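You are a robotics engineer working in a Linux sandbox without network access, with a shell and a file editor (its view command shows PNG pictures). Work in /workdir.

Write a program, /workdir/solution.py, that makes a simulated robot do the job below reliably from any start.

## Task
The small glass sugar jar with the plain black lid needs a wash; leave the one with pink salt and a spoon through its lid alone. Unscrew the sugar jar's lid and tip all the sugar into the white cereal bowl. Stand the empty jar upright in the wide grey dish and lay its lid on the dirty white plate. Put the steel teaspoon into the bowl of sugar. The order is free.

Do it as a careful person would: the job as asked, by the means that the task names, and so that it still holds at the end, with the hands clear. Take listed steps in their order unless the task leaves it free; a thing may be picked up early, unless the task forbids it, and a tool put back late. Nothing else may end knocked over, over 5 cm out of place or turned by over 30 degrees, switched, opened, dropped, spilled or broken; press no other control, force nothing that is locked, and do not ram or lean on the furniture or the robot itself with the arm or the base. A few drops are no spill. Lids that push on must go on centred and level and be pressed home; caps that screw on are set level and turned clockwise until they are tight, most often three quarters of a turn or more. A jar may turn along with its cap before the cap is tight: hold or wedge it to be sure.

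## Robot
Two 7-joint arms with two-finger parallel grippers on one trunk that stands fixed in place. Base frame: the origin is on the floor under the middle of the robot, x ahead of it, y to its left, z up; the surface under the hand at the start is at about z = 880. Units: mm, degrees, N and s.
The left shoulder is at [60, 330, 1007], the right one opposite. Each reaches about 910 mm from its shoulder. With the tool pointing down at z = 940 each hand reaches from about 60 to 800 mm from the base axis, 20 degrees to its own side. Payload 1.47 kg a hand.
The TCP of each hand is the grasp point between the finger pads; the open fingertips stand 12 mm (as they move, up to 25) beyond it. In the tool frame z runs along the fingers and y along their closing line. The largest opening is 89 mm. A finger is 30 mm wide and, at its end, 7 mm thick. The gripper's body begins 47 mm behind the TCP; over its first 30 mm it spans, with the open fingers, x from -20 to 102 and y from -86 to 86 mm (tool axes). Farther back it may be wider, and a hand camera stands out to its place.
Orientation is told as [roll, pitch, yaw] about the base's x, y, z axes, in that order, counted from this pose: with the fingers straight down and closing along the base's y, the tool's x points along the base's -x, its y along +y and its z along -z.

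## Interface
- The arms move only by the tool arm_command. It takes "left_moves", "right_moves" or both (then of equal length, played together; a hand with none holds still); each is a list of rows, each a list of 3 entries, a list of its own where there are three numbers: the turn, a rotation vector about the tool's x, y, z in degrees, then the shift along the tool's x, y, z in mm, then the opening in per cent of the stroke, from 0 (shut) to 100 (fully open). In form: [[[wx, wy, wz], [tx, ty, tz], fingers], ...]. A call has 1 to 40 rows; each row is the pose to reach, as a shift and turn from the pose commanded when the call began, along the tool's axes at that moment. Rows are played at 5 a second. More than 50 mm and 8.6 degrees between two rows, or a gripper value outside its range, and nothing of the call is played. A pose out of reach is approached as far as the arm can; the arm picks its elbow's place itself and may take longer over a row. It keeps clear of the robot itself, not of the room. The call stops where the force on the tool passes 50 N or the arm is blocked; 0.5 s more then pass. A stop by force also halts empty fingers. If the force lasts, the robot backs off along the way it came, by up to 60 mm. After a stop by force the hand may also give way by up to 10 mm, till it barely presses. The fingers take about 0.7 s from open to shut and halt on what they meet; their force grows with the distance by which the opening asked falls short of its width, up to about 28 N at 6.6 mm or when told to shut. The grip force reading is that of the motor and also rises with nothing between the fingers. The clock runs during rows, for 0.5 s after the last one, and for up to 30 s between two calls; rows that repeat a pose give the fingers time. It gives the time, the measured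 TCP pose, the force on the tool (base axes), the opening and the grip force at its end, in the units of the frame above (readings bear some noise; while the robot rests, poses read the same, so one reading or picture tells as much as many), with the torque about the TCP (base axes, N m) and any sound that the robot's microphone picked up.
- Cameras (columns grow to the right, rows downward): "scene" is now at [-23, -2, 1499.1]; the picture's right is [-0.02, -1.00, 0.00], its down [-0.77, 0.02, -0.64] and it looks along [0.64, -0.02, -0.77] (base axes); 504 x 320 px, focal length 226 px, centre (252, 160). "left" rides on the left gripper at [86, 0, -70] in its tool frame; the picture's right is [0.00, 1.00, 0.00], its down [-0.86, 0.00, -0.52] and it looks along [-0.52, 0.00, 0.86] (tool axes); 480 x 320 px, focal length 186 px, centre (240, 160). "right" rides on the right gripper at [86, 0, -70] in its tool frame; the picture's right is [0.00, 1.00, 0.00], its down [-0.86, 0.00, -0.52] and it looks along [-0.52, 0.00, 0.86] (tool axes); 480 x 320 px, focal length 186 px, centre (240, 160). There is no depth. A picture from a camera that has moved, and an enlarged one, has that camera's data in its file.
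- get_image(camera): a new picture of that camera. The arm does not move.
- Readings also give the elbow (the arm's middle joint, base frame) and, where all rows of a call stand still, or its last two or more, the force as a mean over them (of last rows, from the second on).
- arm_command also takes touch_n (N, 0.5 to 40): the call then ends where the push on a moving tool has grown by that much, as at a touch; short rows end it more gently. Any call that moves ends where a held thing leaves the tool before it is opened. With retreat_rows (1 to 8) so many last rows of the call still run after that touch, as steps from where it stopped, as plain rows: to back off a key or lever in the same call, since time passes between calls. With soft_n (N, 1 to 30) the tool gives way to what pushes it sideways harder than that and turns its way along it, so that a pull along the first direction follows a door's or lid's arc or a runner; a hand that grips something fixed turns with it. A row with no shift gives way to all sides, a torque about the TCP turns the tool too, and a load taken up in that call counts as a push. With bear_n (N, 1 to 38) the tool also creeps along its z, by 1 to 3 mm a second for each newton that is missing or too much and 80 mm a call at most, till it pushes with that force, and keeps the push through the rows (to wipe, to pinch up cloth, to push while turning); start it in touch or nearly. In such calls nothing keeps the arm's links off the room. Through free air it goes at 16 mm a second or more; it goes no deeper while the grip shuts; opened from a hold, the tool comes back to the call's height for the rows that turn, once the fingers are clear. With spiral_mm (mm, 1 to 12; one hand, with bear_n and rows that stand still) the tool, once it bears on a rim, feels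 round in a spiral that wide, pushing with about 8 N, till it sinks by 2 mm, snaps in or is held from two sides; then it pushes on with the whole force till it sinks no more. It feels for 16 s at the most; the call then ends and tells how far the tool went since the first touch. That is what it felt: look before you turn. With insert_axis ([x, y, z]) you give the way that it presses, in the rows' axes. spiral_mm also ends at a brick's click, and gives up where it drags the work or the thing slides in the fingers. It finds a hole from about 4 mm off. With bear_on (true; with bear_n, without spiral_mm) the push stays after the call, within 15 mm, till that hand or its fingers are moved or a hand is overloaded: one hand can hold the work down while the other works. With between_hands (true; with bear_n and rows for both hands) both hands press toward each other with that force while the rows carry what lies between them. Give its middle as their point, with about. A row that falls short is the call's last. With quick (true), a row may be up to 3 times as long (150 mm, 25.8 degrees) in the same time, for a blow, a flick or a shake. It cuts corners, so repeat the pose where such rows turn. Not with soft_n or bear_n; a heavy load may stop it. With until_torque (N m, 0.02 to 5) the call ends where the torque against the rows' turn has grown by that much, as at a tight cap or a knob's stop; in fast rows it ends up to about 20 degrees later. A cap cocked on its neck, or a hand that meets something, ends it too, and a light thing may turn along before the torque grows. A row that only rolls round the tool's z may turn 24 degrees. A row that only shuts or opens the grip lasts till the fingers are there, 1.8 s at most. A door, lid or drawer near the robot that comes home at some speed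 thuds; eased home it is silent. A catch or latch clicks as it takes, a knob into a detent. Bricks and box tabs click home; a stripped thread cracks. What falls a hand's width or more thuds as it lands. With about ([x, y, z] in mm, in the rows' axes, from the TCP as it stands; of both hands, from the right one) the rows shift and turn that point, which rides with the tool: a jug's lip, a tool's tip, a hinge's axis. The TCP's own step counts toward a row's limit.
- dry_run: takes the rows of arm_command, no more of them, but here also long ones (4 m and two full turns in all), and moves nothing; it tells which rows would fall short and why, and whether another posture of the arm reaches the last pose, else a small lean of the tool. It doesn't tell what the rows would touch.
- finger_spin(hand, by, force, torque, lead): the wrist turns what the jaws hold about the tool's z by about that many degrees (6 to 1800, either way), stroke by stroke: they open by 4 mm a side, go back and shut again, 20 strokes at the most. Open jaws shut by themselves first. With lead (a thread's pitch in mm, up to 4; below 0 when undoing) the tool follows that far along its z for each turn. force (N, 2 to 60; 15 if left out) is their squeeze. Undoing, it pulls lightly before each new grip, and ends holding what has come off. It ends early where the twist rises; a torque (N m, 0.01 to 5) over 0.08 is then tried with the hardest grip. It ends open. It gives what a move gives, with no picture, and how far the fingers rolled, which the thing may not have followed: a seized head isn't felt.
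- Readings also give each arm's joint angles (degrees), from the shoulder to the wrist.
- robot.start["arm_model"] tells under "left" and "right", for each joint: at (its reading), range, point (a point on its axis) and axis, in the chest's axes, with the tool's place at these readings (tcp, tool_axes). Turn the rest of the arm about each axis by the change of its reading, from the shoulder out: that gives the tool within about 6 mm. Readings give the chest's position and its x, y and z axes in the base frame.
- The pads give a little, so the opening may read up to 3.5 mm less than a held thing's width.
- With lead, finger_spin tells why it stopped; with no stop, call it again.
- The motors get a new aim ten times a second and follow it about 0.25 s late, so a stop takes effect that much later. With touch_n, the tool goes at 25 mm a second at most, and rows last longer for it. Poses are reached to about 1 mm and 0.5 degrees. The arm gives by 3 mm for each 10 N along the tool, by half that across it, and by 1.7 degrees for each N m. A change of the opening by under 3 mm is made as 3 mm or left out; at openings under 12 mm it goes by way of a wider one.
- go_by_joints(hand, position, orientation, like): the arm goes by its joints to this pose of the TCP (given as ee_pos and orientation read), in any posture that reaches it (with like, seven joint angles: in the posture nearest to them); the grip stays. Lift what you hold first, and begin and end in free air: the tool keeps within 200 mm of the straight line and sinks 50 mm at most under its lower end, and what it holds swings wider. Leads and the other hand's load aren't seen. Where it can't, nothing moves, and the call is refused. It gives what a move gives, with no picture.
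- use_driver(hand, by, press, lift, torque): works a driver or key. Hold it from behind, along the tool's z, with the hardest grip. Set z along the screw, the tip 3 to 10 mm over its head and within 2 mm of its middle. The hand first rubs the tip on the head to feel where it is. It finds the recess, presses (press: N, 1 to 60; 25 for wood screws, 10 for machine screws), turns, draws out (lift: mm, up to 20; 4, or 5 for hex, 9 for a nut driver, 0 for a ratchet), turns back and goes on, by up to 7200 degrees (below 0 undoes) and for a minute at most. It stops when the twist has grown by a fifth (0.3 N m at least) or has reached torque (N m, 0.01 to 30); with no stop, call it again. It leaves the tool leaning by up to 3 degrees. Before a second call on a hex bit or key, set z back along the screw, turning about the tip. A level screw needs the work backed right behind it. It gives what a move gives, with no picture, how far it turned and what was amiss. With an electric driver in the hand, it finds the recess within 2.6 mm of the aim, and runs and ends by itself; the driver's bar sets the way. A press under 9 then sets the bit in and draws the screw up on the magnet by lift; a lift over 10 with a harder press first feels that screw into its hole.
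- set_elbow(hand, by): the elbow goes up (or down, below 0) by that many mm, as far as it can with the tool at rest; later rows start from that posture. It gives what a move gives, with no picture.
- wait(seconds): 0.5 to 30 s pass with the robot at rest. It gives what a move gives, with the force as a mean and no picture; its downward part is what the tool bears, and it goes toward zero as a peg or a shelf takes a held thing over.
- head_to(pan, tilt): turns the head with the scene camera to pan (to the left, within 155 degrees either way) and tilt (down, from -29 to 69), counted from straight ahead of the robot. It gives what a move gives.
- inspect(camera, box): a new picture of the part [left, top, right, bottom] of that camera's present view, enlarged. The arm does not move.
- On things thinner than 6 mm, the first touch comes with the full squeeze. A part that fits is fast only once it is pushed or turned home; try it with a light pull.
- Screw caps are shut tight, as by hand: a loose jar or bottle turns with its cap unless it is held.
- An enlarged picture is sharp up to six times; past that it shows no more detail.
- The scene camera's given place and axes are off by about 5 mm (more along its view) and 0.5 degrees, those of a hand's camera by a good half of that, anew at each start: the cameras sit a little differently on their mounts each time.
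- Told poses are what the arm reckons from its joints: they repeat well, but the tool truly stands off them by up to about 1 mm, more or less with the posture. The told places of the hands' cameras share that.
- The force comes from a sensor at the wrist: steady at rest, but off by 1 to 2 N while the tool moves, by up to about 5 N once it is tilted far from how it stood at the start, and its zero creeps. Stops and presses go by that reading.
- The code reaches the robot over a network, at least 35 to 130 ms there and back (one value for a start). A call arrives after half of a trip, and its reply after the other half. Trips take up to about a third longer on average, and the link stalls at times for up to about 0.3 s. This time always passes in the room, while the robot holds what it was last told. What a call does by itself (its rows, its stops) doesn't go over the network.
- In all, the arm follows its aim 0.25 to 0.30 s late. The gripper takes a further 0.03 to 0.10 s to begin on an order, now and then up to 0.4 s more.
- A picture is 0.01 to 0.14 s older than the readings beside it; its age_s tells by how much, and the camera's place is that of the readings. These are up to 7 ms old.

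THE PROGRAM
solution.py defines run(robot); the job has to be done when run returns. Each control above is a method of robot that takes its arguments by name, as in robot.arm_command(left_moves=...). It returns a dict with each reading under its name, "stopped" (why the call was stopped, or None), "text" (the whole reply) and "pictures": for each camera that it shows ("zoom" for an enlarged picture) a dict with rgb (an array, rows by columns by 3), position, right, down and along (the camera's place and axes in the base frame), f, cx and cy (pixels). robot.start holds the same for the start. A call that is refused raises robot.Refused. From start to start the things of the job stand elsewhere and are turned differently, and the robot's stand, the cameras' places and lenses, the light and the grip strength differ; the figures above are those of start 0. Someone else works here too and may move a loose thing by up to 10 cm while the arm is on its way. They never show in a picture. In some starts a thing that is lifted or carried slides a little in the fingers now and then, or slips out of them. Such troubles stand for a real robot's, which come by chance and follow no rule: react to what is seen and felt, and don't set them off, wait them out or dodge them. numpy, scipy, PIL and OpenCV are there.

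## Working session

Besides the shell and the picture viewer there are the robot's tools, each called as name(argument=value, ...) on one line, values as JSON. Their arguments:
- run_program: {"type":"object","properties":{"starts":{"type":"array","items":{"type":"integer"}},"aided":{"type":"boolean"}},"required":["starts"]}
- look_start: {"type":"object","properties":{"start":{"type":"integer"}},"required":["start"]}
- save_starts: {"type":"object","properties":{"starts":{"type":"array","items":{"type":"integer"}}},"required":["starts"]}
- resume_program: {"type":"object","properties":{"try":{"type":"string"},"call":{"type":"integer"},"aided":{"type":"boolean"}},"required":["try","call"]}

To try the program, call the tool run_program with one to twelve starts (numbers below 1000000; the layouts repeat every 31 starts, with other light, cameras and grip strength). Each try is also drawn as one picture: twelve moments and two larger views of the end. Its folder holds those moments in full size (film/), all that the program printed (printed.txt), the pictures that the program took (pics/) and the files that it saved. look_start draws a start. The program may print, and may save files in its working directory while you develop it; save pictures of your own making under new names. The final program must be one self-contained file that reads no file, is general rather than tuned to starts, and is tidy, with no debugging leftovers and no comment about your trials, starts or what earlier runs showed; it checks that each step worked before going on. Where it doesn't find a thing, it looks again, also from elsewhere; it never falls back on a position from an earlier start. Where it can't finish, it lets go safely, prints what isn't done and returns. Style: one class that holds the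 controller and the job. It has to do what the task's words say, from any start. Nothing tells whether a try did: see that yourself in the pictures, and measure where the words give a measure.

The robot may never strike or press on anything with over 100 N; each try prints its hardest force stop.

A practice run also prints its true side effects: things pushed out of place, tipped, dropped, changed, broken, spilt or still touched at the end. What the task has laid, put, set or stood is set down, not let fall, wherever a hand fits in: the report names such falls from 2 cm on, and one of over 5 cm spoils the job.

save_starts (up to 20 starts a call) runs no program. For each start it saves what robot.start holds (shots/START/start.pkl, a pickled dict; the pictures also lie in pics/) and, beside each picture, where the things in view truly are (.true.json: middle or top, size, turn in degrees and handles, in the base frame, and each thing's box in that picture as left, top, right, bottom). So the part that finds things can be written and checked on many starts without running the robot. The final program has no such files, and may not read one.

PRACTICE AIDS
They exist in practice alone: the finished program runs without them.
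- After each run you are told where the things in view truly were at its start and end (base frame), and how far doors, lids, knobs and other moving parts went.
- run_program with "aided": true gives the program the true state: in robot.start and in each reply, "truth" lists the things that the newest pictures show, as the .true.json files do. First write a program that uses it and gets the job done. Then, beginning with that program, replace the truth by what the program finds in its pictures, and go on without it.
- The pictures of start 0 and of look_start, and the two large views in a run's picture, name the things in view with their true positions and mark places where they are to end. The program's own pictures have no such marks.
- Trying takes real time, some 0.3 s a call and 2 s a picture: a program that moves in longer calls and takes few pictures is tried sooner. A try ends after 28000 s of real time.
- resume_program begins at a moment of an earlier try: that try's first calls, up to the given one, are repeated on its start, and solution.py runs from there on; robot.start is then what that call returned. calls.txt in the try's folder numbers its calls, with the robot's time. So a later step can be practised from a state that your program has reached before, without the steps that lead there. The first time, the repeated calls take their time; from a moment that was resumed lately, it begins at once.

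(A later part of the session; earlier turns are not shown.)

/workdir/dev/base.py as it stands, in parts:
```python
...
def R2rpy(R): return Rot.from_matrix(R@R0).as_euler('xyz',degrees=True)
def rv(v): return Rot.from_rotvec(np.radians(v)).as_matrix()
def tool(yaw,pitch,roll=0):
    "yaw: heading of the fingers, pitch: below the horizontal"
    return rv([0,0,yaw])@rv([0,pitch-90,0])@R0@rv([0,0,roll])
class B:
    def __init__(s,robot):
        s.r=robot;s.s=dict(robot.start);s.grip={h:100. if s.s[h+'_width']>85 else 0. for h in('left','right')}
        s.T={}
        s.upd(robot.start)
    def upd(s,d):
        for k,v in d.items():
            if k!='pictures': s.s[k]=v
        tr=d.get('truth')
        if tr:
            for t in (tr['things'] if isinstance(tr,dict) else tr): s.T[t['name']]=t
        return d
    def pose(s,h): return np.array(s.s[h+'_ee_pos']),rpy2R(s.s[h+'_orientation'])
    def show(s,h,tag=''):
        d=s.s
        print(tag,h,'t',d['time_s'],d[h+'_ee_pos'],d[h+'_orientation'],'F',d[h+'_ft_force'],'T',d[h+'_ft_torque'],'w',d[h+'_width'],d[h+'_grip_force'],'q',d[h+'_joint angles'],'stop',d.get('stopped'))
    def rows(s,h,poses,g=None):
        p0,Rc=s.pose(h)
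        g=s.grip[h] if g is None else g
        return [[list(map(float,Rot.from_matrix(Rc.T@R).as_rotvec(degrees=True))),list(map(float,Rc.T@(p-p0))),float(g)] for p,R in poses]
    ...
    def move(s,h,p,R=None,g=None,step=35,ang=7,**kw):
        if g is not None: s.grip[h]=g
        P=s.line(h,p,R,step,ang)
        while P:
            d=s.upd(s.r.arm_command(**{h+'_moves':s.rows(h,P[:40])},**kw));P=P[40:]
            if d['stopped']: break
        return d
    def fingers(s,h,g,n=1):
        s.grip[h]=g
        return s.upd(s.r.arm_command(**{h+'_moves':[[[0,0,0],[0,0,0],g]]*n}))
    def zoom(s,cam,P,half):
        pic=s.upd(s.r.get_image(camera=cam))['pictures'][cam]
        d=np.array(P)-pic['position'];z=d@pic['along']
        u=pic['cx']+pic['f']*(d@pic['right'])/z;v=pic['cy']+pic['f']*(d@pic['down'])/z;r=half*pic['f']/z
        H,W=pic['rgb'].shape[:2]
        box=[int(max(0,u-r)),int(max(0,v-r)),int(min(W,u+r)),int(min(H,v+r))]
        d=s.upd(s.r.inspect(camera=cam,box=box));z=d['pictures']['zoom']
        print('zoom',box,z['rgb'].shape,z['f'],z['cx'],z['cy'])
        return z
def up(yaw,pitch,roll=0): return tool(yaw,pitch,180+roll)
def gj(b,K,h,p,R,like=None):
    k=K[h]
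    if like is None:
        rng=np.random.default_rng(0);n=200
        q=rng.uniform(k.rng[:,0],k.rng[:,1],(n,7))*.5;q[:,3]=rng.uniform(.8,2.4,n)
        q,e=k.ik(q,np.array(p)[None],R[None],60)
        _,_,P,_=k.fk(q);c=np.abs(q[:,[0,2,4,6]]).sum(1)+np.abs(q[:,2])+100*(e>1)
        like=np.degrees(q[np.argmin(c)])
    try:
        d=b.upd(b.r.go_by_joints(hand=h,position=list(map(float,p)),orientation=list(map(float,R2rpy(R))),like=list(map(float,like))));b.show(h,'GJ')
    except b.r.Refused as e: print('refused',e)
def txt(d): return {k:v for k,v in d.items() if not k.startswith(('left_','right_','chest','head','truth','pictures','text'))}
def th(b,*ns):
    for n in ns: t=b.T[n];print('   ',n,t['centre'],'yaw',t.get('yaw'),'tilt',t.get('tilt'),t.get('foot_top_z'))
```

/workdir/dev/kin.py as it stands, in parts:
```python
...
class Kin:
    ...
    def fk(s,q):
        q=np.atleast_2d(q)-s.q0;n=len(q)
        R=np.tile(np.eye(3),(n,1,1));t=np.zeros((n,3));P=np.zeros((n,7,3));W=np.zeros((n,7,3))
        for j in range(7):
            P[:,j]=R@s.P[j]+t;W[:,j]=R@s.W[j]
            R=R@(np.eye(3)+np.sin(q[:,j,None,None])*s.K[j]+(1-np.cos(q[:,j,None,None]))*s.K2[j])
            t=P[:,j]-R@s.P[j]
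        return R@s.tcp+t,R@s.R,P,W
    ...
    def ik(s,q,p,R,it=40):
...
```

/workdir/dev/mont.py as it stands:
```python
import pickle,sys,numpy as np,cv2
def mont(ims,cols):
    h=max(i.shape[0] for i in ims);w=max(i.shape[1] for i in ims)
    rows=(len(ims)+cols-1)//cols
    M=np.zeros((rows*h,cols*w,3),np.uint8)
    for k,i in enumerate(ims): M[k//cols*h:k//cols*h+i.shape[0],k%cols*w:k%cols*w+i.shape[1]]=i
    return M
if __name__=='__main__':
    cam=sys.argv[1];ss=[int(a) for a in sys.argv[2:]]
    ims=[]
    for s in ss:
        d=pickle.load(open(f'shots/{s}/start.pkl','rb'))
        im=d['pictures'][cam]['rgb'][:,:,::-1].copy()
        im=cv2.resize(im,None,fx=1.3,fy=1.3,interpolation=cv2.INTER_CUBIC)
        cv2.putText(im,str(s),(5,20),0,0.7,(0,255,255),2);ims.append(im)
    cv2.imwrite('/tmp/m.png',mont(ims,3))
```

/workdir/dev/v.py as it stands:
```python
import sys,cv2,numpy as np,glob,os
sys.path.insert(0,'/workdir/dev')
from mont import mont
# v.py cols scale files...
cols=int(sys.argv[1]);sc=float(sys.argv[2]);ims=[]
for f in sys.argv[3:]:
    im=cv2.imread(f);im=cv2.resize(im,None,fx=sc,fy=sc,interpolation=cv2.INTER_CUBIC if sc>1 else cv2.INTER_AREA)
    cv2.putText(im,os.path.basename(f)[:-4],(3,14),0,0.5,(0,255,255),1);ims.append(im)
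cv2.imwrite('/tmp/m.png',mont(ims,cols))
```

View /tmp/m.png

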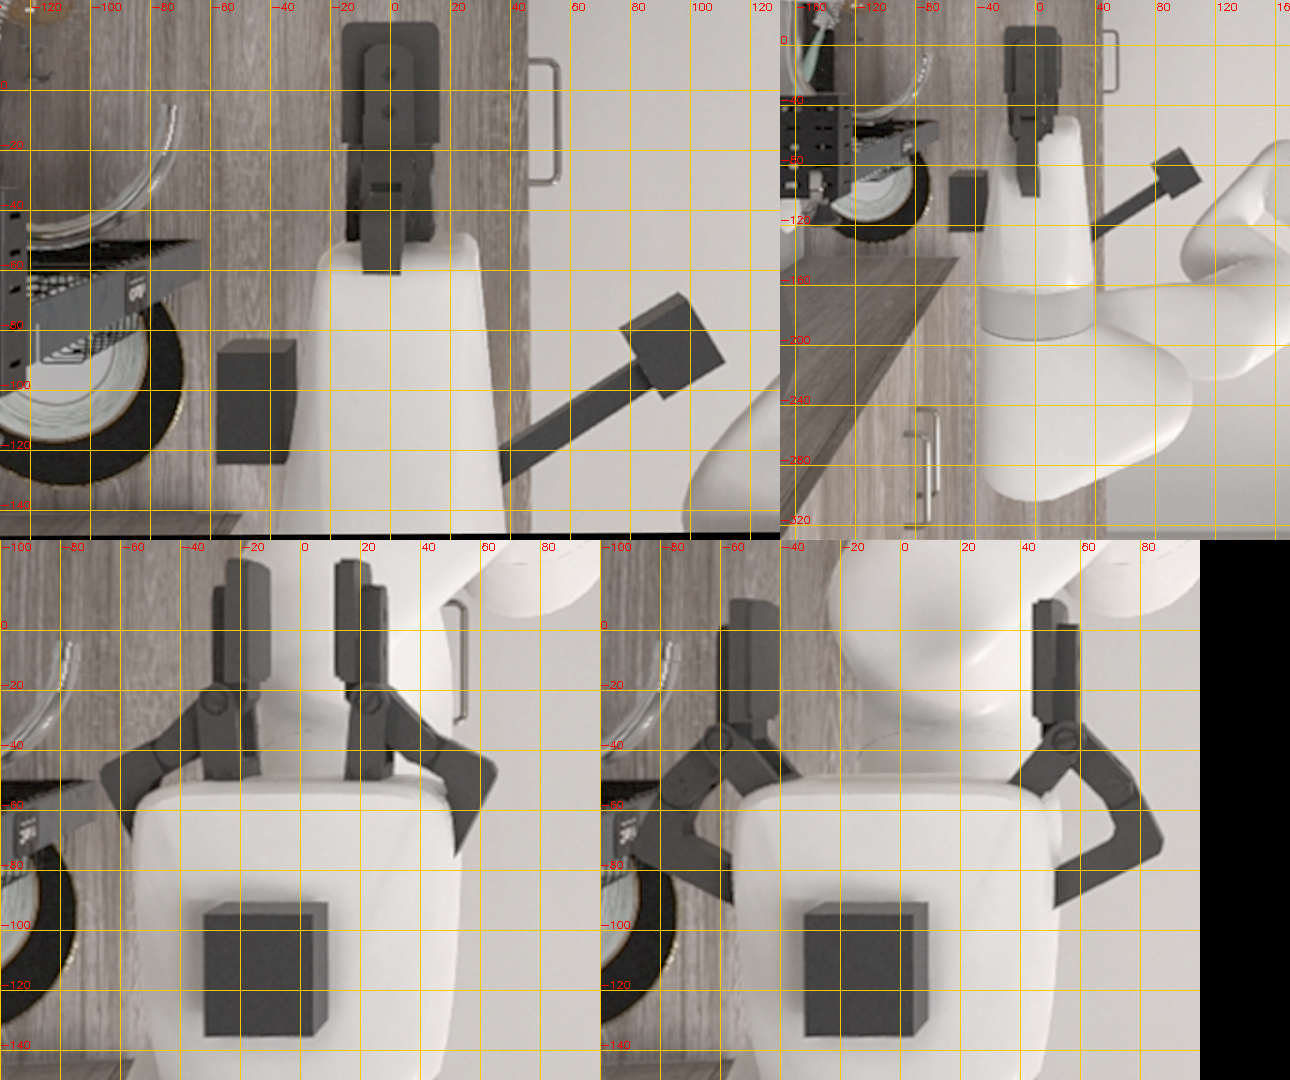

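```bash
cd /workdir; python3 - <<'E'
s=open('dev/base.py').read()
s=s.replace("        s.upd(robot.start)\n","        s.upd(robot.start);s.cmd={h:s.meas(h) for h in('left','right')}\n")
s=s.replace("    def pose(s,h): return np.array","    def pose(s,h): return s.cmd[h]\n    def meas(s,h): return np.array")
s=s.replace("""            d=s.upd(s.r.arm_command(**{h+'_moves':s.rows(h,P[:40])},**kw));P=P[40:]
            if d['stopped']: break
        return d
""","""            d=s.path(h,P[:40],**kw);P=P[40:]
            if d['stopped']: break
        return d
    def path(s,h,P,**kw):
        d=s.upd(s.r.arm_command(**{h+'_moves':s.rows(h,P)},**kw));s.cmd[h]=P[-1]
        x={k:v for k,v in txt(d).items() if 'allow' not in k and k not in('time_s',) and v}
        if x: print('   !!',x)
        if d['stopped'] or np.linalg.norm(s.meas(h)[0]-P[-1][0])>8: s.cmd[h]=s.meas(h);print('   resync')
        return d
""")
s=s.replace("b.show(h,'GJ')","b.show(h,'GJ');b.cmd[h]=(np.array(p,float),R)")
s=s.replace("print(tag,h,'t',d['time_s'],d[h+'_ee_pos'],d[h+'_orientation'],","print(tag,h[0],d['time_s'],d[h+'_ee_pos'],'e',np.round(s.meas(h)[0]-s.cmd[h][0],1),np.round(Rot.from_matrix(s.meas(h)[1]@s.cmd[h][1].T).as_rotvec(degrees=True),1),").replace("'q',d[h+'_joint angles'],'stop',d.get('stopped'))","*(['q',[round(v) for v in d[h+'_joint angles']]] if tag in('GJ','q') else []))")
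s=s.replace("        print('zoom',box,z['rgb'].shape,z['f'],z['cx'],z['cy'])\n","")
open('dev/base.py','w').write(s)
E
cat > dev/e4.py <<'E'
def run(robot):
    b=B(robot);K={h:Kin(robot.start,h) for h in('left','right')}
    C=lambda n:np.array(b.T[n]['centre'][:2]+[880.])
    J=C('sugar jar');Bw=C('cereal bowl');D=C('pasta bowl');Pl=C('lunch plate')
    gj(b,K,'left',[350,400,1200],up(20,90))
    R=up(41,10);G=J+[0,0,56]-3*R[:,2]
    gj(b,K,'right',G-100*R[:,2]+[0,0,100],R,[41,0,0,120,0,-40,0])
    b.move('right',G-80*R[:,2],R)
    b.upd(robot.get_image(camera='right'))
    b.move('right',G,R,step=20)
    b.fingers('right',0);b.show('right','q')
    b.upd(robot.get_image(camera='right'))
    gj(b,K,'left',J+[0,0,230],up(41-60,90))
    b.upd(robot.get_image(camera='left'))
    b.move('left',J+[0,0,111],up(41-60,90),step=20)
    for s in range(3):
        b.fingers('left',0);b.show('left','shut')
        for a in ((-58,-56,-54,-52,-50,-47,-44,-40,0,60) if s==0 else (-30,0,10,20,30,40,50,60)):
            d=b.move('left',J+[0,0,111+(a+60)/120*(1+s)],up(41+a,90),ang=15);b.show('left',a)
        b.zoom('scene',J+[0,0,120],150);th(b,'sugar jar','sugar jar lid')
        d=b.move('left',J+[0,0,116+s],up(41+60,90));b.show('left','pull')
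        if abs(b.s['left_ft_force'][2])<3: break
        d=b.move('left',J+[0,0,112],up(41+60,90))
        b.fingers('left',100)
        b.move('left',J+[0,0,111],up(41-60,90),ang=20)
    b.move('left',J+[0,0,190]);b.show('left','lifted')
    b.upd(robot.get_image(camera='left'));b.upd(robot.get_image(camera='right'))
    b.move('left',Pl+[-15,0,120],up(0,90));b.show('left','q')
    b.move('left',Pl+[-15,0,45]);b.show('left')
    b.move('left',Pl+[-15,0,15],touch_n=4);b.show('left','q')
    b.fingers('left',100)
    b.move('left',Pl+[-15,0,120]);b.zoom('left',Pl,120);th(b,'sugar jar lid')
    b.move('left',[520,520,1130],up(-60,70))
    # regrip
    b.fingers('right',100)
    R=up(41,15);G=J+[0,0,72]-2*R[:,2]
    b.move('right',G,R);b.fingers('right',0);b.show('right')
    b.move('right',G+[0,0,90],R);b.show('right','lift');b.upd(robot.get_image(camera='right'))
    hd=58;R=up(hd,15);psi=np.radians(hd+70);u=np.array([np.cos(psi),np.sin(psi),0]);ax=np.cross([0,0,1],u)
    def at(t,z,back):
        Q=rv(ax*t);lip=Bw+[0,0,z]-back*u
        return lip-Q@(33*u+[0,0,33]+2*R[:,2]),Q@R
    b.move('right',*at(0,190,25));b.show('right','q')
    b.move('right',*at(50,135,25));b.show('right','q')
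    for t,z in((70,115),(85,105),(95,100),(105,100),(115,100),(125,100),(135,100)):
        b.move('right',*at(t,z,25),ang=3);b.show('right','q')
        b.zoom('left',Bw+[0,0,70],130)
    b.upd(robot.get_image(camera='right'))
    b.move('right',*at(90,120,25));b.move('right',*at(0,190,25))
    b.zoom('left',Bw+[0,0,40],100)
    R=up(25,15)
    b.move('right',D+[0,0,9+72+70]-2*R[:,2],R);b.show('right','q');b.upd(robot.get_image(camera='right'))
    b.move('right',D+[0,0,9+72+12]-2*R[:,2],R);b.show('right')
    b.move('right',D+[0,0,9+72-8]-2*R[:,2],R,touch_n=4);b.show('right','q')
    b.fingers('right',100);p=b.pose('right')[0]
    b.move('right',p-60*R[:,2]+[0,0,50]);b.show('right','q');b.upd(robot.get_image(camera='right'));th(b,'sugar jar')
E
cat dev/base.py dev/kin.py dev/e4.py > solution.py
```

```text
(no output)
```

run_program(starts=[7], aided=true)

```text
start 7: the program ran to its end; ended at 96 s after 90 calls; force stops 0; side effects: none; picture: runs/006_start7/film.png
truly, at the start (base frame, mm): sugar jar middle [551.0, 94.0, 932.0], turned 50.0 degrees; cereal bowl middle [458.0, 313.0, 914.0], turned 42.0 degrees; pasta bowl middle [470.0, -270.0, 902.0], turned -90.0 degrees; sugar jar lid middle [551.0, 94.0, 981.0], turned 50.0 degrees; lunch plate middle [725.0, 236.0, 890.0], turned 0.0 degrees; teaspoon middle [717.0, -32.0, 887.0], turned 157.0 degrees; sponge middle [650.0, -255.0, 896.0]
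truly, at the end (base frame, mm): sugar jar middle [470.0, -270.0, 939.0], turned 31.0 degrees; cereal bowl middle [458.0, 313.0, 914.0], turned 42.0 degrees; pasta bowl middle [470.0, -270.0, 902.0], turned -90.0 degrees; sugar jar lid middle [711.0, 236.0, 896.0], turned -165.0 degrees; lunch plate middle [725.0, 236.0, 890.0], turned 0.0 degrees; teaspoon middle [717.0, -32.0, 887.0], turned 157.0 degrees; lid middle [630.0, 488.0, 996.0], turned -60.0 degrees; juice box middle [630.0, 488.0, 939.0], turned -60.0 degrees; slice of bread middle [499.0, 609.0, 893.0]; bread plate middle [500.0, 610.0, 890.0], turned -90.0 degrees; sponge middle [650.0, -255.0, 896.0]; toaster browning dial middle [702.0, 580.0, 918.0], turned to 100.0 degrees (shut 0.0, open 250.0); toaster cancel button middle [705.0, 640.0, 918.0], slid to -0.0 (shut 0.0, open 2.0); cutlery drawer middle [567.0, -350.0, 752.0], slid to 0.0 (shut 0.0, open 420.0); toaster lever middle [811.0, 610.0, 1006.0], slid to -0.0 (shut 0.0, open 76.0); plastic beaker middle [745.0, -354.0, 977.0], turned -90.0 degrees
truly, parts that move: tea drawer slides from 0 (shut) to 420 (open) mm: 0 at the start, 0 to 0 on the way, 0 at the end; kettle switch turns from 0 (shut) to 14 (open) degrees: 0 at the start, 0 to 0 on the way, 0 at the end; kettle lid turns from 0 (shut) to 82 (open) degrees: -0 at the start, -0 to -0 on the way, -0 at the end; toaster browning dial turns from 0 (shut) to 250 (open) degrees: 100 at the start, 100 to 100 on the way, 100 at the end; toaster lever slides from 0 (shut) to 76 (open) mm: -0 at the start, -0 to -0 on the way, -0 at the end; toaster cancel button slides from 0 (shut) to 2 (open) mm: -0 at the start, -0 to -0 on the way, -0 at the end; kitchen scale tare button slides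 from 0 (shut) to 2 (open) mm: -0 at the start, -0 to -0 on the way, -0 at the end; cutlery drawer slides from 0 (shut) to 420 (open) mm: 0 at the start, 0 to 0 on the way, 0 at the end
0.1 -0.2] F [-0.3, 0.4, -1.8] T [0.03, 0.03, -0.18] w 65.6 28.6 q [95, 63, -81, 97, -36, -54, 87]
q r 68.6 [500.6, 255.0, 1019.9] e [-0.  -0.5 -0. ] [0.3 0.  0. ] F [-0.2, 0.5, -1.8] T [0.02, 0.04, -0.17] w 65.6 28.1 q [101, 70, -95, 88, -69, -40, 82]
q r 70.7 [497.7, 258.7, 1015.4] e [-0.1 -0.4 -0.1] [ 0.1 -0.3  0.1] F [0.1, 0.4, -1.5] T [0.01, 0.11, -0.13] w 65.6 27.6 q [102, 75, -100, 79, -88, -36, 90]
q r 72.4 [493.8, 264.0, 1015.9] e [ 0.1 -0.4  0.2] [ 0.1 -0.3  0.1] F [-0.1, 0.4, -1.8] T [0.04, 0.05, -0.13] w 65.6 27.9 q [100, 82, -107, 69, -101, -39, 99]
q r 74.0 [489.7, 268.3, 1015.2] e [-0.4 -0.7 -1.2] [ 0.1 -0.1  0.2] F [-0.1, 0.5, -1.8] T [0.02, 0.08, -0.14] w 65.6 28.0 q [98, 86, -112, 62, -106, -42, 103]
q r 76.0 [485.8, 273.4, 1020.4] e [-0.1 -0.9 -0.5] [-0.  -0.1  0.2] F [0.0, 0.0, -1.4] T [0.03, 0.12, -0.07] w 65.6 28.0 q [94, 92, -122, 55, -105, -47, 104]
q r 78.1 [481.4, 279.8, 1024.1] e [ 0.1 -0.4 -0.1] [ 0.  -0.2 -0.1] F [-0.2, 0.1, -1.4] T [0.03, 0.12, -0.09] w 65.6 27.7 q [84, 99, -151, 45, -88, -59, 106]
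q r 79.8 [476.4, 285.1, 1025.6] e [-0.1 -1.3 -0.6] [ 0.1 -0.2  0.1] F [-0.1, 0.5, -1.6] T [0.02, 0.1, -0.14] w 65.6 28.0 q [81, 96, -156, 31, -94, -60, 110]
   !! {'right hand out of reach, approached as far as the arm can': 'row 2 (row 2: the arm is stretched; short by 5.0 mm and 2.0 degrees)'}
   resync
q r 81.0 [475.2, 284.9, 1026.1] e [0. 0. 0.] [0. 0. 0.] F [0.0, 0.4, -1.5] T [0.03, 0.1, -0.11] w 65.6 28.0 q [80, 95, -159, 27, -93, -61, 111]
q r 90.2 [467.9, -270.9, 1031.4] e [-0.3 -0.1 -0.1] [ 0.2  0.1 -0. ] F [-0.2, 0.7, -1.3] T [-0.02, 0.08, -0.17] w 65.6 27.6 q [89, 29, -115, 164, -56, -80, 39]
 r 91.3 [468.3, -271.1, 973.8] e [ 0.1 -0.3  0.3] [0.1 0.1 0.1] F [0.1, 0.7, -1.5] T [-0.02, 0.07, -0.15] w 65.6 28.3
   !! {'stopped': "stopped in row 1 (right hand): the force on the tool changed by as much as was asked; the commanded pose now lies on the row's line, as far along as the tool got", 'stopped in row 1 (right hand)': "the force on the tool changed by as much as was asked; the commanded pose now lies on the row's line, as far along as the tool got"}
   resync
q r 92.9 [468.4, -270.8, 958.9] e [0. 0. 0.] [0. 0. 0.] F [-0.2, 0.6, 0.1] T [-0.06, 0.1, -0.15] w 65.3 26.8 q [50, 24, -67, 167, -42, -87, 19]
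q r 95.5 [415.2, -295.8, 1024.7] e [-0.7 -0.5  0.3] [-0.1 -0.4  0. ] F [0.3, 0.4, 0.0] T [-0.02, 0.08, -0.13] w 88.4 0.1 q [24, -41, -61, 178, -66, -34, 4]
    sugar jar [470.0, -270.0, 939.0] yaw 31.0 tilt 0 [886.0, 991.0]
```

```bash
cd /workdir; head -44 runs/006_start7/printed.txt | cut -c1-170;  python3 dev/v.py 4 0.95 $(ls runs/006_start7/pics/*_zoom.png | tail -11) $(ls runs/006_start7/pics/*_right.png | tail -8) $(ls runs/006_start7/pics/*_left.png | sed -n 2p)
```

```text
GJ l 3.7 [349.9, 400.2, 1199.8] e [ 45.7 153.8 -35.2] [ 1.000e-01  3.000e-01 -1.599e+02] F [0.1, 0.1, 0.2] T [-0.02, 0.01, 0.0] w 88.7 0.0 q [-13, -28, 0, 104, 0, 104, 7]
GJ r 10.2 [474.6, 27.1, 1053.9] e [  88.    89.3 -144.8] [  93.    34.8 -110.8] F [-0.1, 0.7, -0.1] T [0.01, 0.06, -0.2] w 88.7 0.1 q [111, 65, -100, 144, -28, -72, 78]
q r 14.9 [548.6, 92.1, 936.1] e [-0.2  0.  -0.4] [-0.  -0.   0.2] F [-0.1, 0.3, -0.1] T [0.01, 0.04, -0.14] w 65.6 27.8 q [95, 78, -78, 125, -7, -68, 76]
GJ l 16.8 [551.0, 93.2, 1110.0] e [ 201.  -306.8  -90. ] [  0.1   0.  -39. ] F [0.1, 0.0, 0.0] T [-0.02, 0.0, 0.0] w 88.7 0.1 q [25, 15, 1, 74, 0, 91, 7]
shut l 20.3 [551.1, 93.7, 991.0] e [ 0.1 -0.3  0. ] [-0.1  0.  -0. ] F [0.1, -0.7, 0.1] T [0.0, 0.02, 0.01] w 67.2 27.3
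-58 l 21.1 [550.9, 93.6, 991.0] e [-0.1 -0.4 -0. ] [-0.1  0.  -1. ] F [-0.6, 0.5, 0.9] T [-0.24, 0.09, -0.56] w 67.2 27.9
-56 l 21.9 [550.9, 93.7, 991.1] e [-0.1 -0.3  0.1] [ 0.   0.  -1.1] F [0.2, 0.9, 0.2] T [-0.03, 0.07, -0.61] w 67.2 27.7
-54 l 22.8 [550.9, 93.6, 991.1] e [-0.1 -0.4  0.1] [-0.  -0.1 -1.2] F [0.0, -0.1, 0.5] T [-0.01, 0.04, -0.65] w 67.2 28.2
-52 l 23.6 [550.9, 93.6, 991.1] e [-0.1 -0.4  0. ] [-0.  -0.1 -0.9] F [0.2, 0.8, 0.7] T [-0.34, 0.13, -0.64] w 67.2 28.1
-50 l 24.4 [550.9, 93.5, 991.1] e [-0.1 -0.5  0. ] [-0.  -0.1 -1. ] F [0.6, 0.8, 0.0] T [-0.06, 0.06, -0.49] w 67.2 28.3
-47 l 25.2 [550.9, 93.4, 991.2] e [-0.1 -0.6  0.1] [-0.  -0.2 -0.8] F [0.8, 0.9, 0.0] T [-0.03, 0.02, -0.36] w 67.2 28.1
-44 l 26.1 [550.5, 94.2, 991.0] e [-0.5  0.2 -0.1] [-0.  -0.2 -0.8] F [-0.2, -0.9, 0.5] T [-0.06, 0.02, -0.43] w 67.2 27.7
-40 l 26.9 [550.6, 94.1, 991.0] e [-0.4  0.1 -0.2] [ 0.  -0.2 -0.3] F [-0.1, -1.0, 0.3] T [0.09, -0.04, -0.31] w 67.2 27.7
0 l 28.1 [550.8, 94.1, 991.5] e [-0.2  0.1  0. ] [ 0.1 -0.1 -0.1] F [-0.3, 0.0, 0.4] T [0.0, 0.0, -0.04] w 67.2 28.1
60 l 29.8 [550.6, 94.0, 992.3] e [-0.4  0.   0.3] [ 0.  -0.1 -0. ] F [-2.2, 0.2, 0.4] T [0.04, 0.05, -0.03] w 67.2 27.8
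    sugar jar [551.0, 94.0, 933.0] yaw 50.0 tilt 0 [880.0, 985.0]
    sugar jar lid [552.0, 94.0, 982.0] yaw 170.0 tilt 0 [972.0, 993.0]
pull l 30.8 [550.5, 94.5, 993.4] e [-0.5  0.5 -2.6] [ 0.1 -0.1 -0. ] F [-0.3, -0.2, -4.8] T [-0.03, -0.05, -0.02] w 67.2 27.7
shut l 36.5 [550.8, 93.6, 991.0] e [-0.2 -0.4  0. ] [-0.2 -0.2 -0.1] F [0.0, 0.0, 0.1] T [-0.01, 0.01, 0.01] w 67.2 27.8
-30 l 37.7 [550.7, 94.0, 991.3] e [-0.3  0.  -0.2] [-0.1 -0.1 -0.1] F [-0.2, 0.1, -0.1] T [-0.02, 0.0, -0.06] w 67.2 28.2
0 l 38.7 [550.6, 93.8, 991.6] e [-0.4 -0.2 -0.4] [ 0.1 -0.2 -0. ] F [0.0, 0.1, 0.0] T [0.0, 0.02, 0.0] w 67.2 27.8
10 l 39.5 [550.8, 94.2, 991.6] e [-0.2  0.2 -0.6] [ 0.2 -0.3  0.2] F [0.1, 0.2, 0.0] T [-0.03, 0.03, 0.01] w 67.2 27.7
20 l 40.4 [550.5, 93.7, 992.4] e [-0.5 -0.3  0.1] [ 0.3 -0.1  0.1] F [0.1, 0.0, -0.2] T [0.0, 0.03, 0.0] w 67.2 28.1
30 l 41.2 [550.7, 93.9, 992.5] e [-0.3 -0.1  0. ] [ 0.3 -0.2  0.1] F [0.0, 0.0, -0.2] T [-0.01, 0.01, 0.0] w 67.2 27.9
40 l 42.0 [550.7, 93.5, 992.3] e [-0.3 -0.5 -0.4] [ 0.1 -0.2 -0.1] F [0.1, 0.0, -0.1] T [0.0, 0.03, 0.0] w 67.2 27.1
50 l 42.8 [550.7, 93.6, 992.2] e [-0.3 -0.4 -0.6] [ 0.1 -0.2  0.1] F [-0.1, 0.0, -0.2] T [0.02, 0.0, 0.0] w 67.2 27.8
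60 l 43.7 [550.7, 93.6, 992.9] e [-0.3 -0.4 -0.1] [ 0.2 -0.2 -0.2] F [0.1, -0.2, -0.2] T [0.03, 0.01, 0.0] w 67.2 27.8
    sugar jar [551.0, 94.0, 933.0] yaw 50.0 tilt 0 [880.0, 985.0]
    sugar jar lid [552.0, 94.0, 984.0] yaw -70.0 tilt 0 [974.0, 995.0]
pull l 44.6 [550.6, 93.9, 996.5] e [-0.4 -0.1 -0.5] [ 0.2 -0.2 -0.3] F [0.1, -0.2, -0.3] T [0.02, 0.02, 0.0] w 67.2 28.1
lifted l 45.9 [550.7, 93.9, 1069.7] e [-0.3 -0.1 -0.3] [ 0.2 -0.2 -0.2] F [0.2, -0.1, -0.4] T [0.03, 0.04, 0.0] w 67.2 27.7
q l 49.6 [710.3, 236.6, 1000.8] e [0.3 0.6 0.8] [0.  0.  0.1] F [0.1, -0.3, 0.1] T [0.03, 0.02, 0.0] w 66.5 26.0 q [9, 42, -1, 52, 1, 87, 8]
 l 51.0 [710.1, 235.7, 925.1] e [ 0.1 -0.3  0.1] [0.1 0.1 0.1] F [0.1, -0.2, -0.5] T [0.02, 0.02, 0.01] w 66.5 25.8
   !! {'stopped': "stopped in row 1 (left hand): the force on the tool changed by as much as was asked; the commanded pose now lies on the row's line, as far along as the
   resync
q l 52.9 [709.9, 236.0, 905.1] e [0. 0. 0.] [0. 0. 0.] F [0.3, -0.1, 0.7] T [0.03, 0.01, 0.0] w 65.6 25.0 q [9, 41, -1, 68, 1, 71, 8]
    sugar jar lid [711.0, 236.0, 896.0] yaw -165.0 tilt 0 [886.0, 906.0]
 r 63.3 [549.8, 92.5, 952.2] e [ 0.3 -0.2 -0.3] [-0.1 -0.2  0.1] F [-0.2, 0.6, 0.0] T [-0.03, 0.04, -0.18] w 65.6 27.8
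lift r 64.5 [550.2, 92.1, 1042.3] e [ 0.7 -0.6 -0.2] [-0.1 -0.2  0.1] F [0.0, 0.3, -1.7] T [0.01, 0.06, -0.14] w 65.6 27.8
q r 66.4 [492.4, 265.1, 1037.5] e [-0.3 -0.6 -0. ] [-0.2 -0.1 -0.2] F [-0.3, 0.4, -1.8] T [0.03, 0.03, -0.18] w 65.6 28.6 q [95, 63, -81, 97, -36, -54, 87]
q r 68.6 [500.6, 255.0, 1019.9] e [-0.  -0.5 -0. ] [0.3 0.  0. ] F [-0.2, 0.5, -1.8] T [0.02, 0.04, -0.17] w 65.6 28.1 q [101, 70, -95, 88, -69, -40, 82]
q r 70.7 [497.7, 258.7, 1015.4] e [-0.1 -0.4 -0.1] [ 0.1 -0.3  0.1] F [0.1, 0.4, -1.5] T [0.01, 0.11, -0.13] w 65.6 27.6 q [102, 75, -100, 79, -88, -36, 90]
q r 72.4 [493.8, 264.0, 1015.9] e [ 0.1 -0.4  0.2] [ 0.1 -0.3  0.1] F [-0.1, 0.4, -1.8] T [0.04, 0.05, -0.13] w 65.6 27.9 q [100, 82, -107, 69, -101, -39, 99]
q r 74.0 [489.7, 268.3, 1015.2] e [-0.4 -0.7 -1.2] [ 0.1 -0.1  0.2] F [-0.1, 0.5, -1.8] T [0.02, 0.08, -0.14] w 65.6 28.0 q [98, 86, -112, 62, -106, -42, 103]
```

View /tmp/m.png

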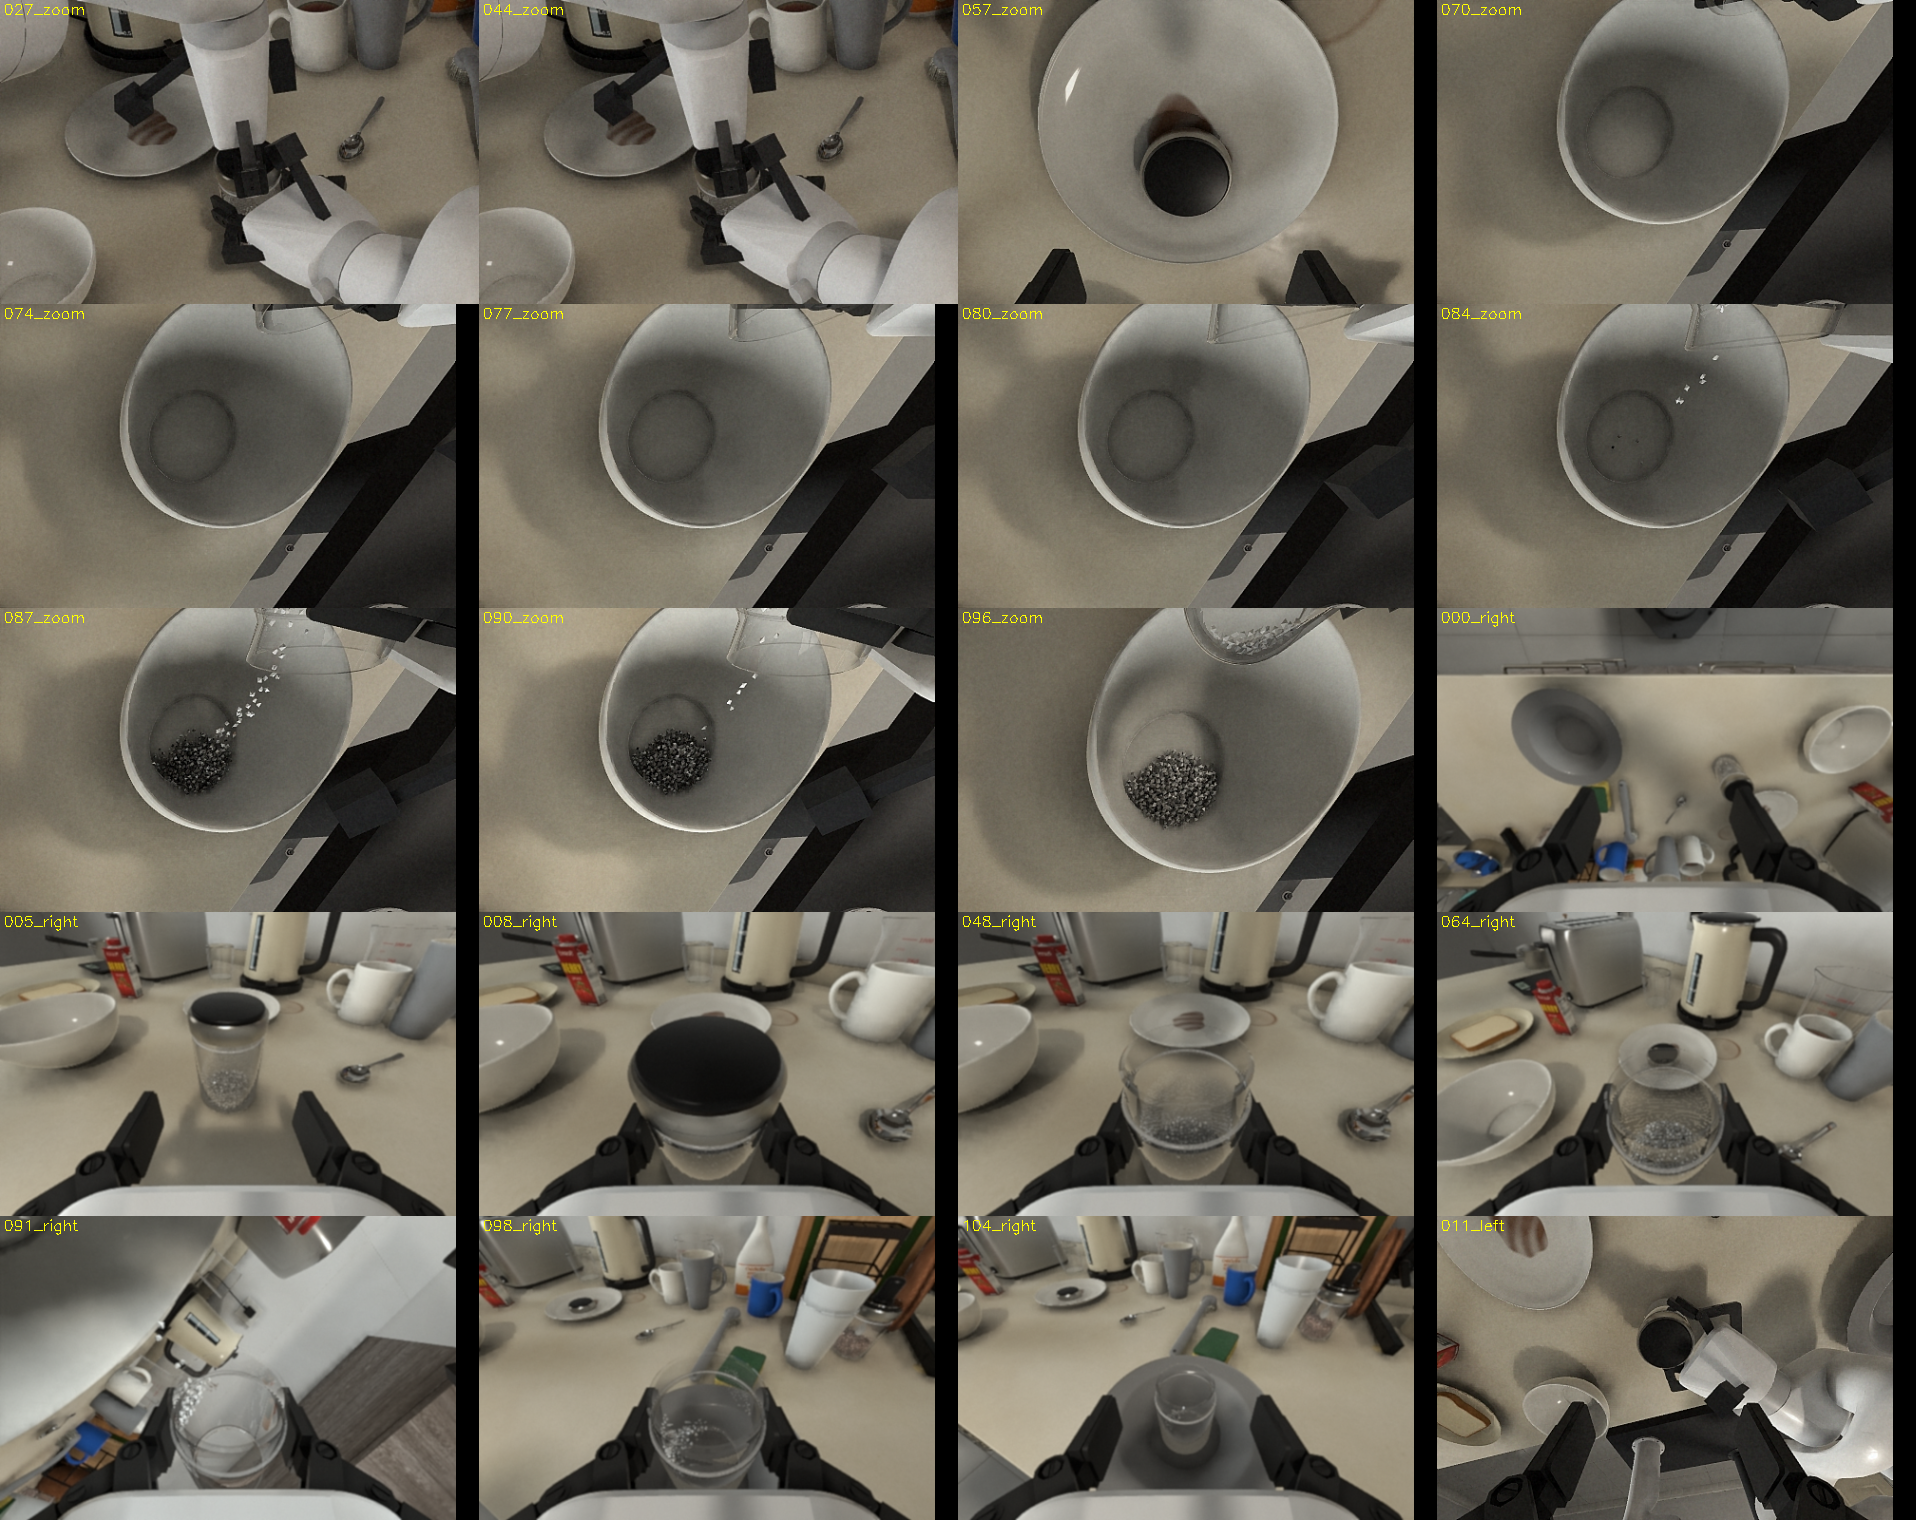

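```bash
cd /workdir; cat > dev/e5.py <<'E'
import json
def run(robot):
    b=B(robot);K={h:Kin(robot.start,h) for h in('left','right')}
    pan=robot.start['head pan, tilt'][0];log={}
    def swing(h,az,pitch=50):
        sg=1 if h=='left' else -1
        p=np.array([60+250*np.cos(np.radians(az)),330*sg+250*np.sin(np.radians(az)),1270]);R=up(az,pitch)
        q,e=K[h].ik(np.radians([[-sg*az,-50,0,110,0,70,0]]),p[None],R[None])
        gj(b,K,h,p,R,np.degrees(q[0]));print('want',np.round(np.degrees(q[0])),e)
    def shot(cam,box=None):
        d=robot.inspect(camera=cam,box=box) if box else robot.get_image(camera=cam)
        pic=dict(list(d['pictures'].values())[0]);pic['cam']=cam;pic['q']={h:b.s[h+'_joint angles'] for h in K};pics.append(pic)
    pics=[]
    for c,p in robot.start['pictures'].items(): pics.append(dict(p,cam=c,q={h:b.s[h+'_joint angles'] for h in K}))
    swing('left',50+max(0,pan)*.5);swing('right',-50+min(0,pan)*.5)
    b.upd(robot.head_to(pan=pan,tilt=48))
    shot('scene');shot('scene',[40,60,292,220]);shot('scene',[212,60,464,220])
    C=580*np.array([np.cos(np.radians(pan)),np.sin(np.radians(pan))])
    for h,sg in(('left',1),('right',-1)):
        az=np.degrees(np.arctan2(C[1]-330*sg,C[0]-60))+sg*15
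        swing(h,az);shot(h)
    import pickle
    pickle.dump(dict(pics=pics,start={k:v for k,v in robot.start.items() if k!='pictures'}),open('survey.pkl','wb'))
E
cat dev/base.py dev/kin.py dev/e5.py > solution.py
```

```text
(no output)
```

run_program(starts=[27,19], aided=true)

```text
start 27: the program ran to its end; ended at 10 s after 10 calls; force stops 0; side effects: none; picture: runs/007_start27/film.png
truly, at the start (base frame, mm): sugar jar middle [505.0, 329.0, 932.0], turned -43.0 degrees; cereal bowl middle [242.0, 537.0, 914.0], turned 136.0 degrees; pasta bowl middle [832.0, 38.0, 902.0], turned 97.0 degrees; sugar jar lid middle [505.0, 329.0, 981.0], turned -43.0 degrees; lunch plate middle [357.0, 781.0, 890.0], turned -45.0 degrees; teaspoon middle [667.0, 507.0, 887.0], turned -33.0 degrees
truly, at the end (base frame, mm): sugar jar middle [505.0, 329.0, 932.0], turned -43.0 degrees; cereal bowl middle [242.0, 537.0, 914.0], turned 136.0 degrees; pasta bowl middle [832.0, 38.0, 902.0], turned 97.0 degrees; sugar jar lid middle [505.0, 329.0, 981.0], turned -43.0 degrees; lunch plate middle [357.0, 781.0, 890.0], turned -45.0 degrees; teaspoon middle [667.0, 507.0, 887.0], turned -33.0 degrees
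refused it found no way there; nothing moved
want [-67. -63.  -0. 126.   0.  77.  -0.] [2.40627588e-13]
GJ r 6.0 [220.7, -522.2, 1269.8] e [ -99.2 -535.    32.4] [-45.3  21.  123.6] F [-0.2, -0.2, 0.0] T [0.03, -0.01, 0.04] w 88.9 0.1 q [-9, -36, -10, 98, 154, -82, -154]
want [-50. -63.  -0. 126.  -0.  77.  -0.] [2.34757916e-13]
refused it found no way there; nothing moved
want [-15. -63.  -0. 126.   0.  77.  -0.] [5.16211444e-13]
GJ r 10.2 [243.2, -160.1, 1269.8] e [ 2.250e+01  3.614e+02 -2.000e-01] [ 0.   0.  92.8] F [0.4, -0.5, 0.0] T [0.05, 0.06, 0.06] w 88.9 0.0 q [80, -35, -9, 97, 157, -81, -156]
want [ 43. -63.   0. 126.   0.  77.   0.] [4.68884319e-13]

start 19: the program ran to its end; ended at 17 s after 10 calls; force stops 0; side effects: none; picture: runs/007_start19/film.png
truly, at the start (base frame, mm): sugar jar middle [449.0, -82.0, 932.0], turned 164.0 degrees; cereal bowl middle [598.0, -105.0, 914.0], turned -175.0 degrees; pasta bowl middle [505.0, -658.0, 902.0], turned -151.0 degrees; sugar jar lid middle [449.0, -82.0, 981.0], turned 164.0 degrees; lunch plate middle [747.0, 172.0, 890.0], turned 173.0 degrees; teaspoon middle [783.0, -65.0, 887.0], turned -22.0 degrees
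truly, at the end (base frame, mm): sugar jar middle [449.0, -82.0, 932.0], turned 164.0 degrees; cereal bowl middle [598.0, -105.0, 914.0], turned -175.0 degrees; pasta bowl middle [505.0, -658.0, 902.0], turned -151.0 degrees; sugar jar lid middle [449.0, -82.0, 981.0], turned 164.0 degrees; lunch plate middle [747.0, 172.0, 890.0], turned 173.0 degrees; teaspoon middle [783.0, -65.0, 887.0], turned -22.0 degrees
GJ l 5.1 [220.8, 521.3, 1270.0] e [-94.5 464.1  37.4] [  45.2   20.7 -123.7] F [0.0, 0.0, 0.1] T [-0.01, 0.02, -0.01] w 88.9 0.1 q [-8, -36, -10, 98, 155, -82, -153]
want [-50. -63.   0. 126.   0.  77.   0.] [2.78442997e-13]
GJ r 11.7 [179.2, -549.6, 1269.8] e [-135.4 -315.8   38.9] [-41.2  24.2 113. ] F [0.5, 0.1, 0.2] T [0.01, 0.07, -0.04] w 88.9 0.1 q [-105, -36, 10, 98, -153, -83, 152]
want [-61. -63.   0. 126.   0.  77.   0.] [5.76277894e-13]
GJ l 15.5 [265.7, 188.0, 1269.9] e [ 4.500e+01 -3.335e+02 -1.000e-01] [  0.1   0.  -84.4] F [0.0, 0.5, 0.0] T [-0.06, 0.0, -0.01] w 88.9 0.0 q [80, -36, -11, 98, 152, -83, -151]
want [ 35. -63.   0. 126.   0.  77.   0.] [2.77127935e-13]
GJ r 17.3 [309.7, -340.8, 1270.0] e [130.2 208.8   0. ] [-0.1  0.  58.7] F [1.3, 0.2, -0.4] T [-0.02, 0.11, -0.03] w 88.9 0.0 q [-56, -38, 12, 99, -147, -86, 146]
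want [ -3. -63.   0. 126.   0.  77.   0.] [5.35850165e-13]
```

```bash
cd /workdir; cat > dev/e6.py <<'E'
def run(robot):
    b=B(robot);K={h:Kin(robot.start,h) for h in('left','right')}
    b.move('left',[300,450,1250],tool(0,90))
    h='right';k=K[h];rng=np.random.default_rng(1)
    np.set_printoptions(precision=0,suppress=True,linewidth=200)
    def go(q):
        q0=np.radians(b.s[h+'_joint angles']);Q=q0+(q-q0)*np.linspace(0,1,20)[:,None]
        p,R,P,_=k.fk(Q);u=p[-1]-p[0];u/=np.linalg.norm(u)+1e-9
        dev=np.linalg.norm(np.cross(p-p[0],u),axis=1).max();sink=min(p[0,2],p[-1,2])-p[:,2].min();t0=b.s['time_s']
        try:
            d=b.upd(robot.go_by_joints(hand=h,position=list(map(float,p[-1])),orientation=list(map(float,R2rpy(R[-1]))),like=list(map(float,np.degrees(q)))))
            r=np.array(b.s[h+'_joint angles'])-np.degrees(q);x={k:v for k,v in txt(d).items() if 'allow' not in k and k not in('time_s',) and v}
        except robot.Refused as e: r=e;x=''
        print(np.degrees(q),'step %d dev %d sink %d dt %.1f'%(np.degrees(np.abs(q-q0).max()),dev,sink,b.s['time_s']-t0),r,x)
    q0=np.radians(b.s[h+'_joint angles']);qt=np.radians([-50,-63,0,126,0,77,0])
    for s in (.25,.5,.75,1): go(q0+(qt-q0)*s)
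    go(np.radians([0,-63,0,126,0,77,0]));go(np.radians([0,-30,0,100,0,77,0]))
    n=0
    while n<26:
        q0=np.radians(b.s[h+'_joint angles']);q=q0+rng.uniform(-1,1,7)*np.radians([30,60,110][n%3])
        if (np.minimum(q-k.rng[:,0],k.rng[:,1]-q)<.2).any(): continue
        p,R,P,_=k.fk(q0+(q-q0)*np.linspace(0,1,10)[:,None])
        if p[:,2].min()<1130 or p[-1,2]>1400 or p[-1,0]<280 or p[:,0].max()>600 or p[:,1].min()<-560 or p[:,1].max()>50 or P[:,3,2].min()<1100 or R[-1,2,2]>0: continue
        go(q);n+=1
E
cat dev/base.py dev/kin.py dev/e6.py > solution.py
```

```text
(no output)
```

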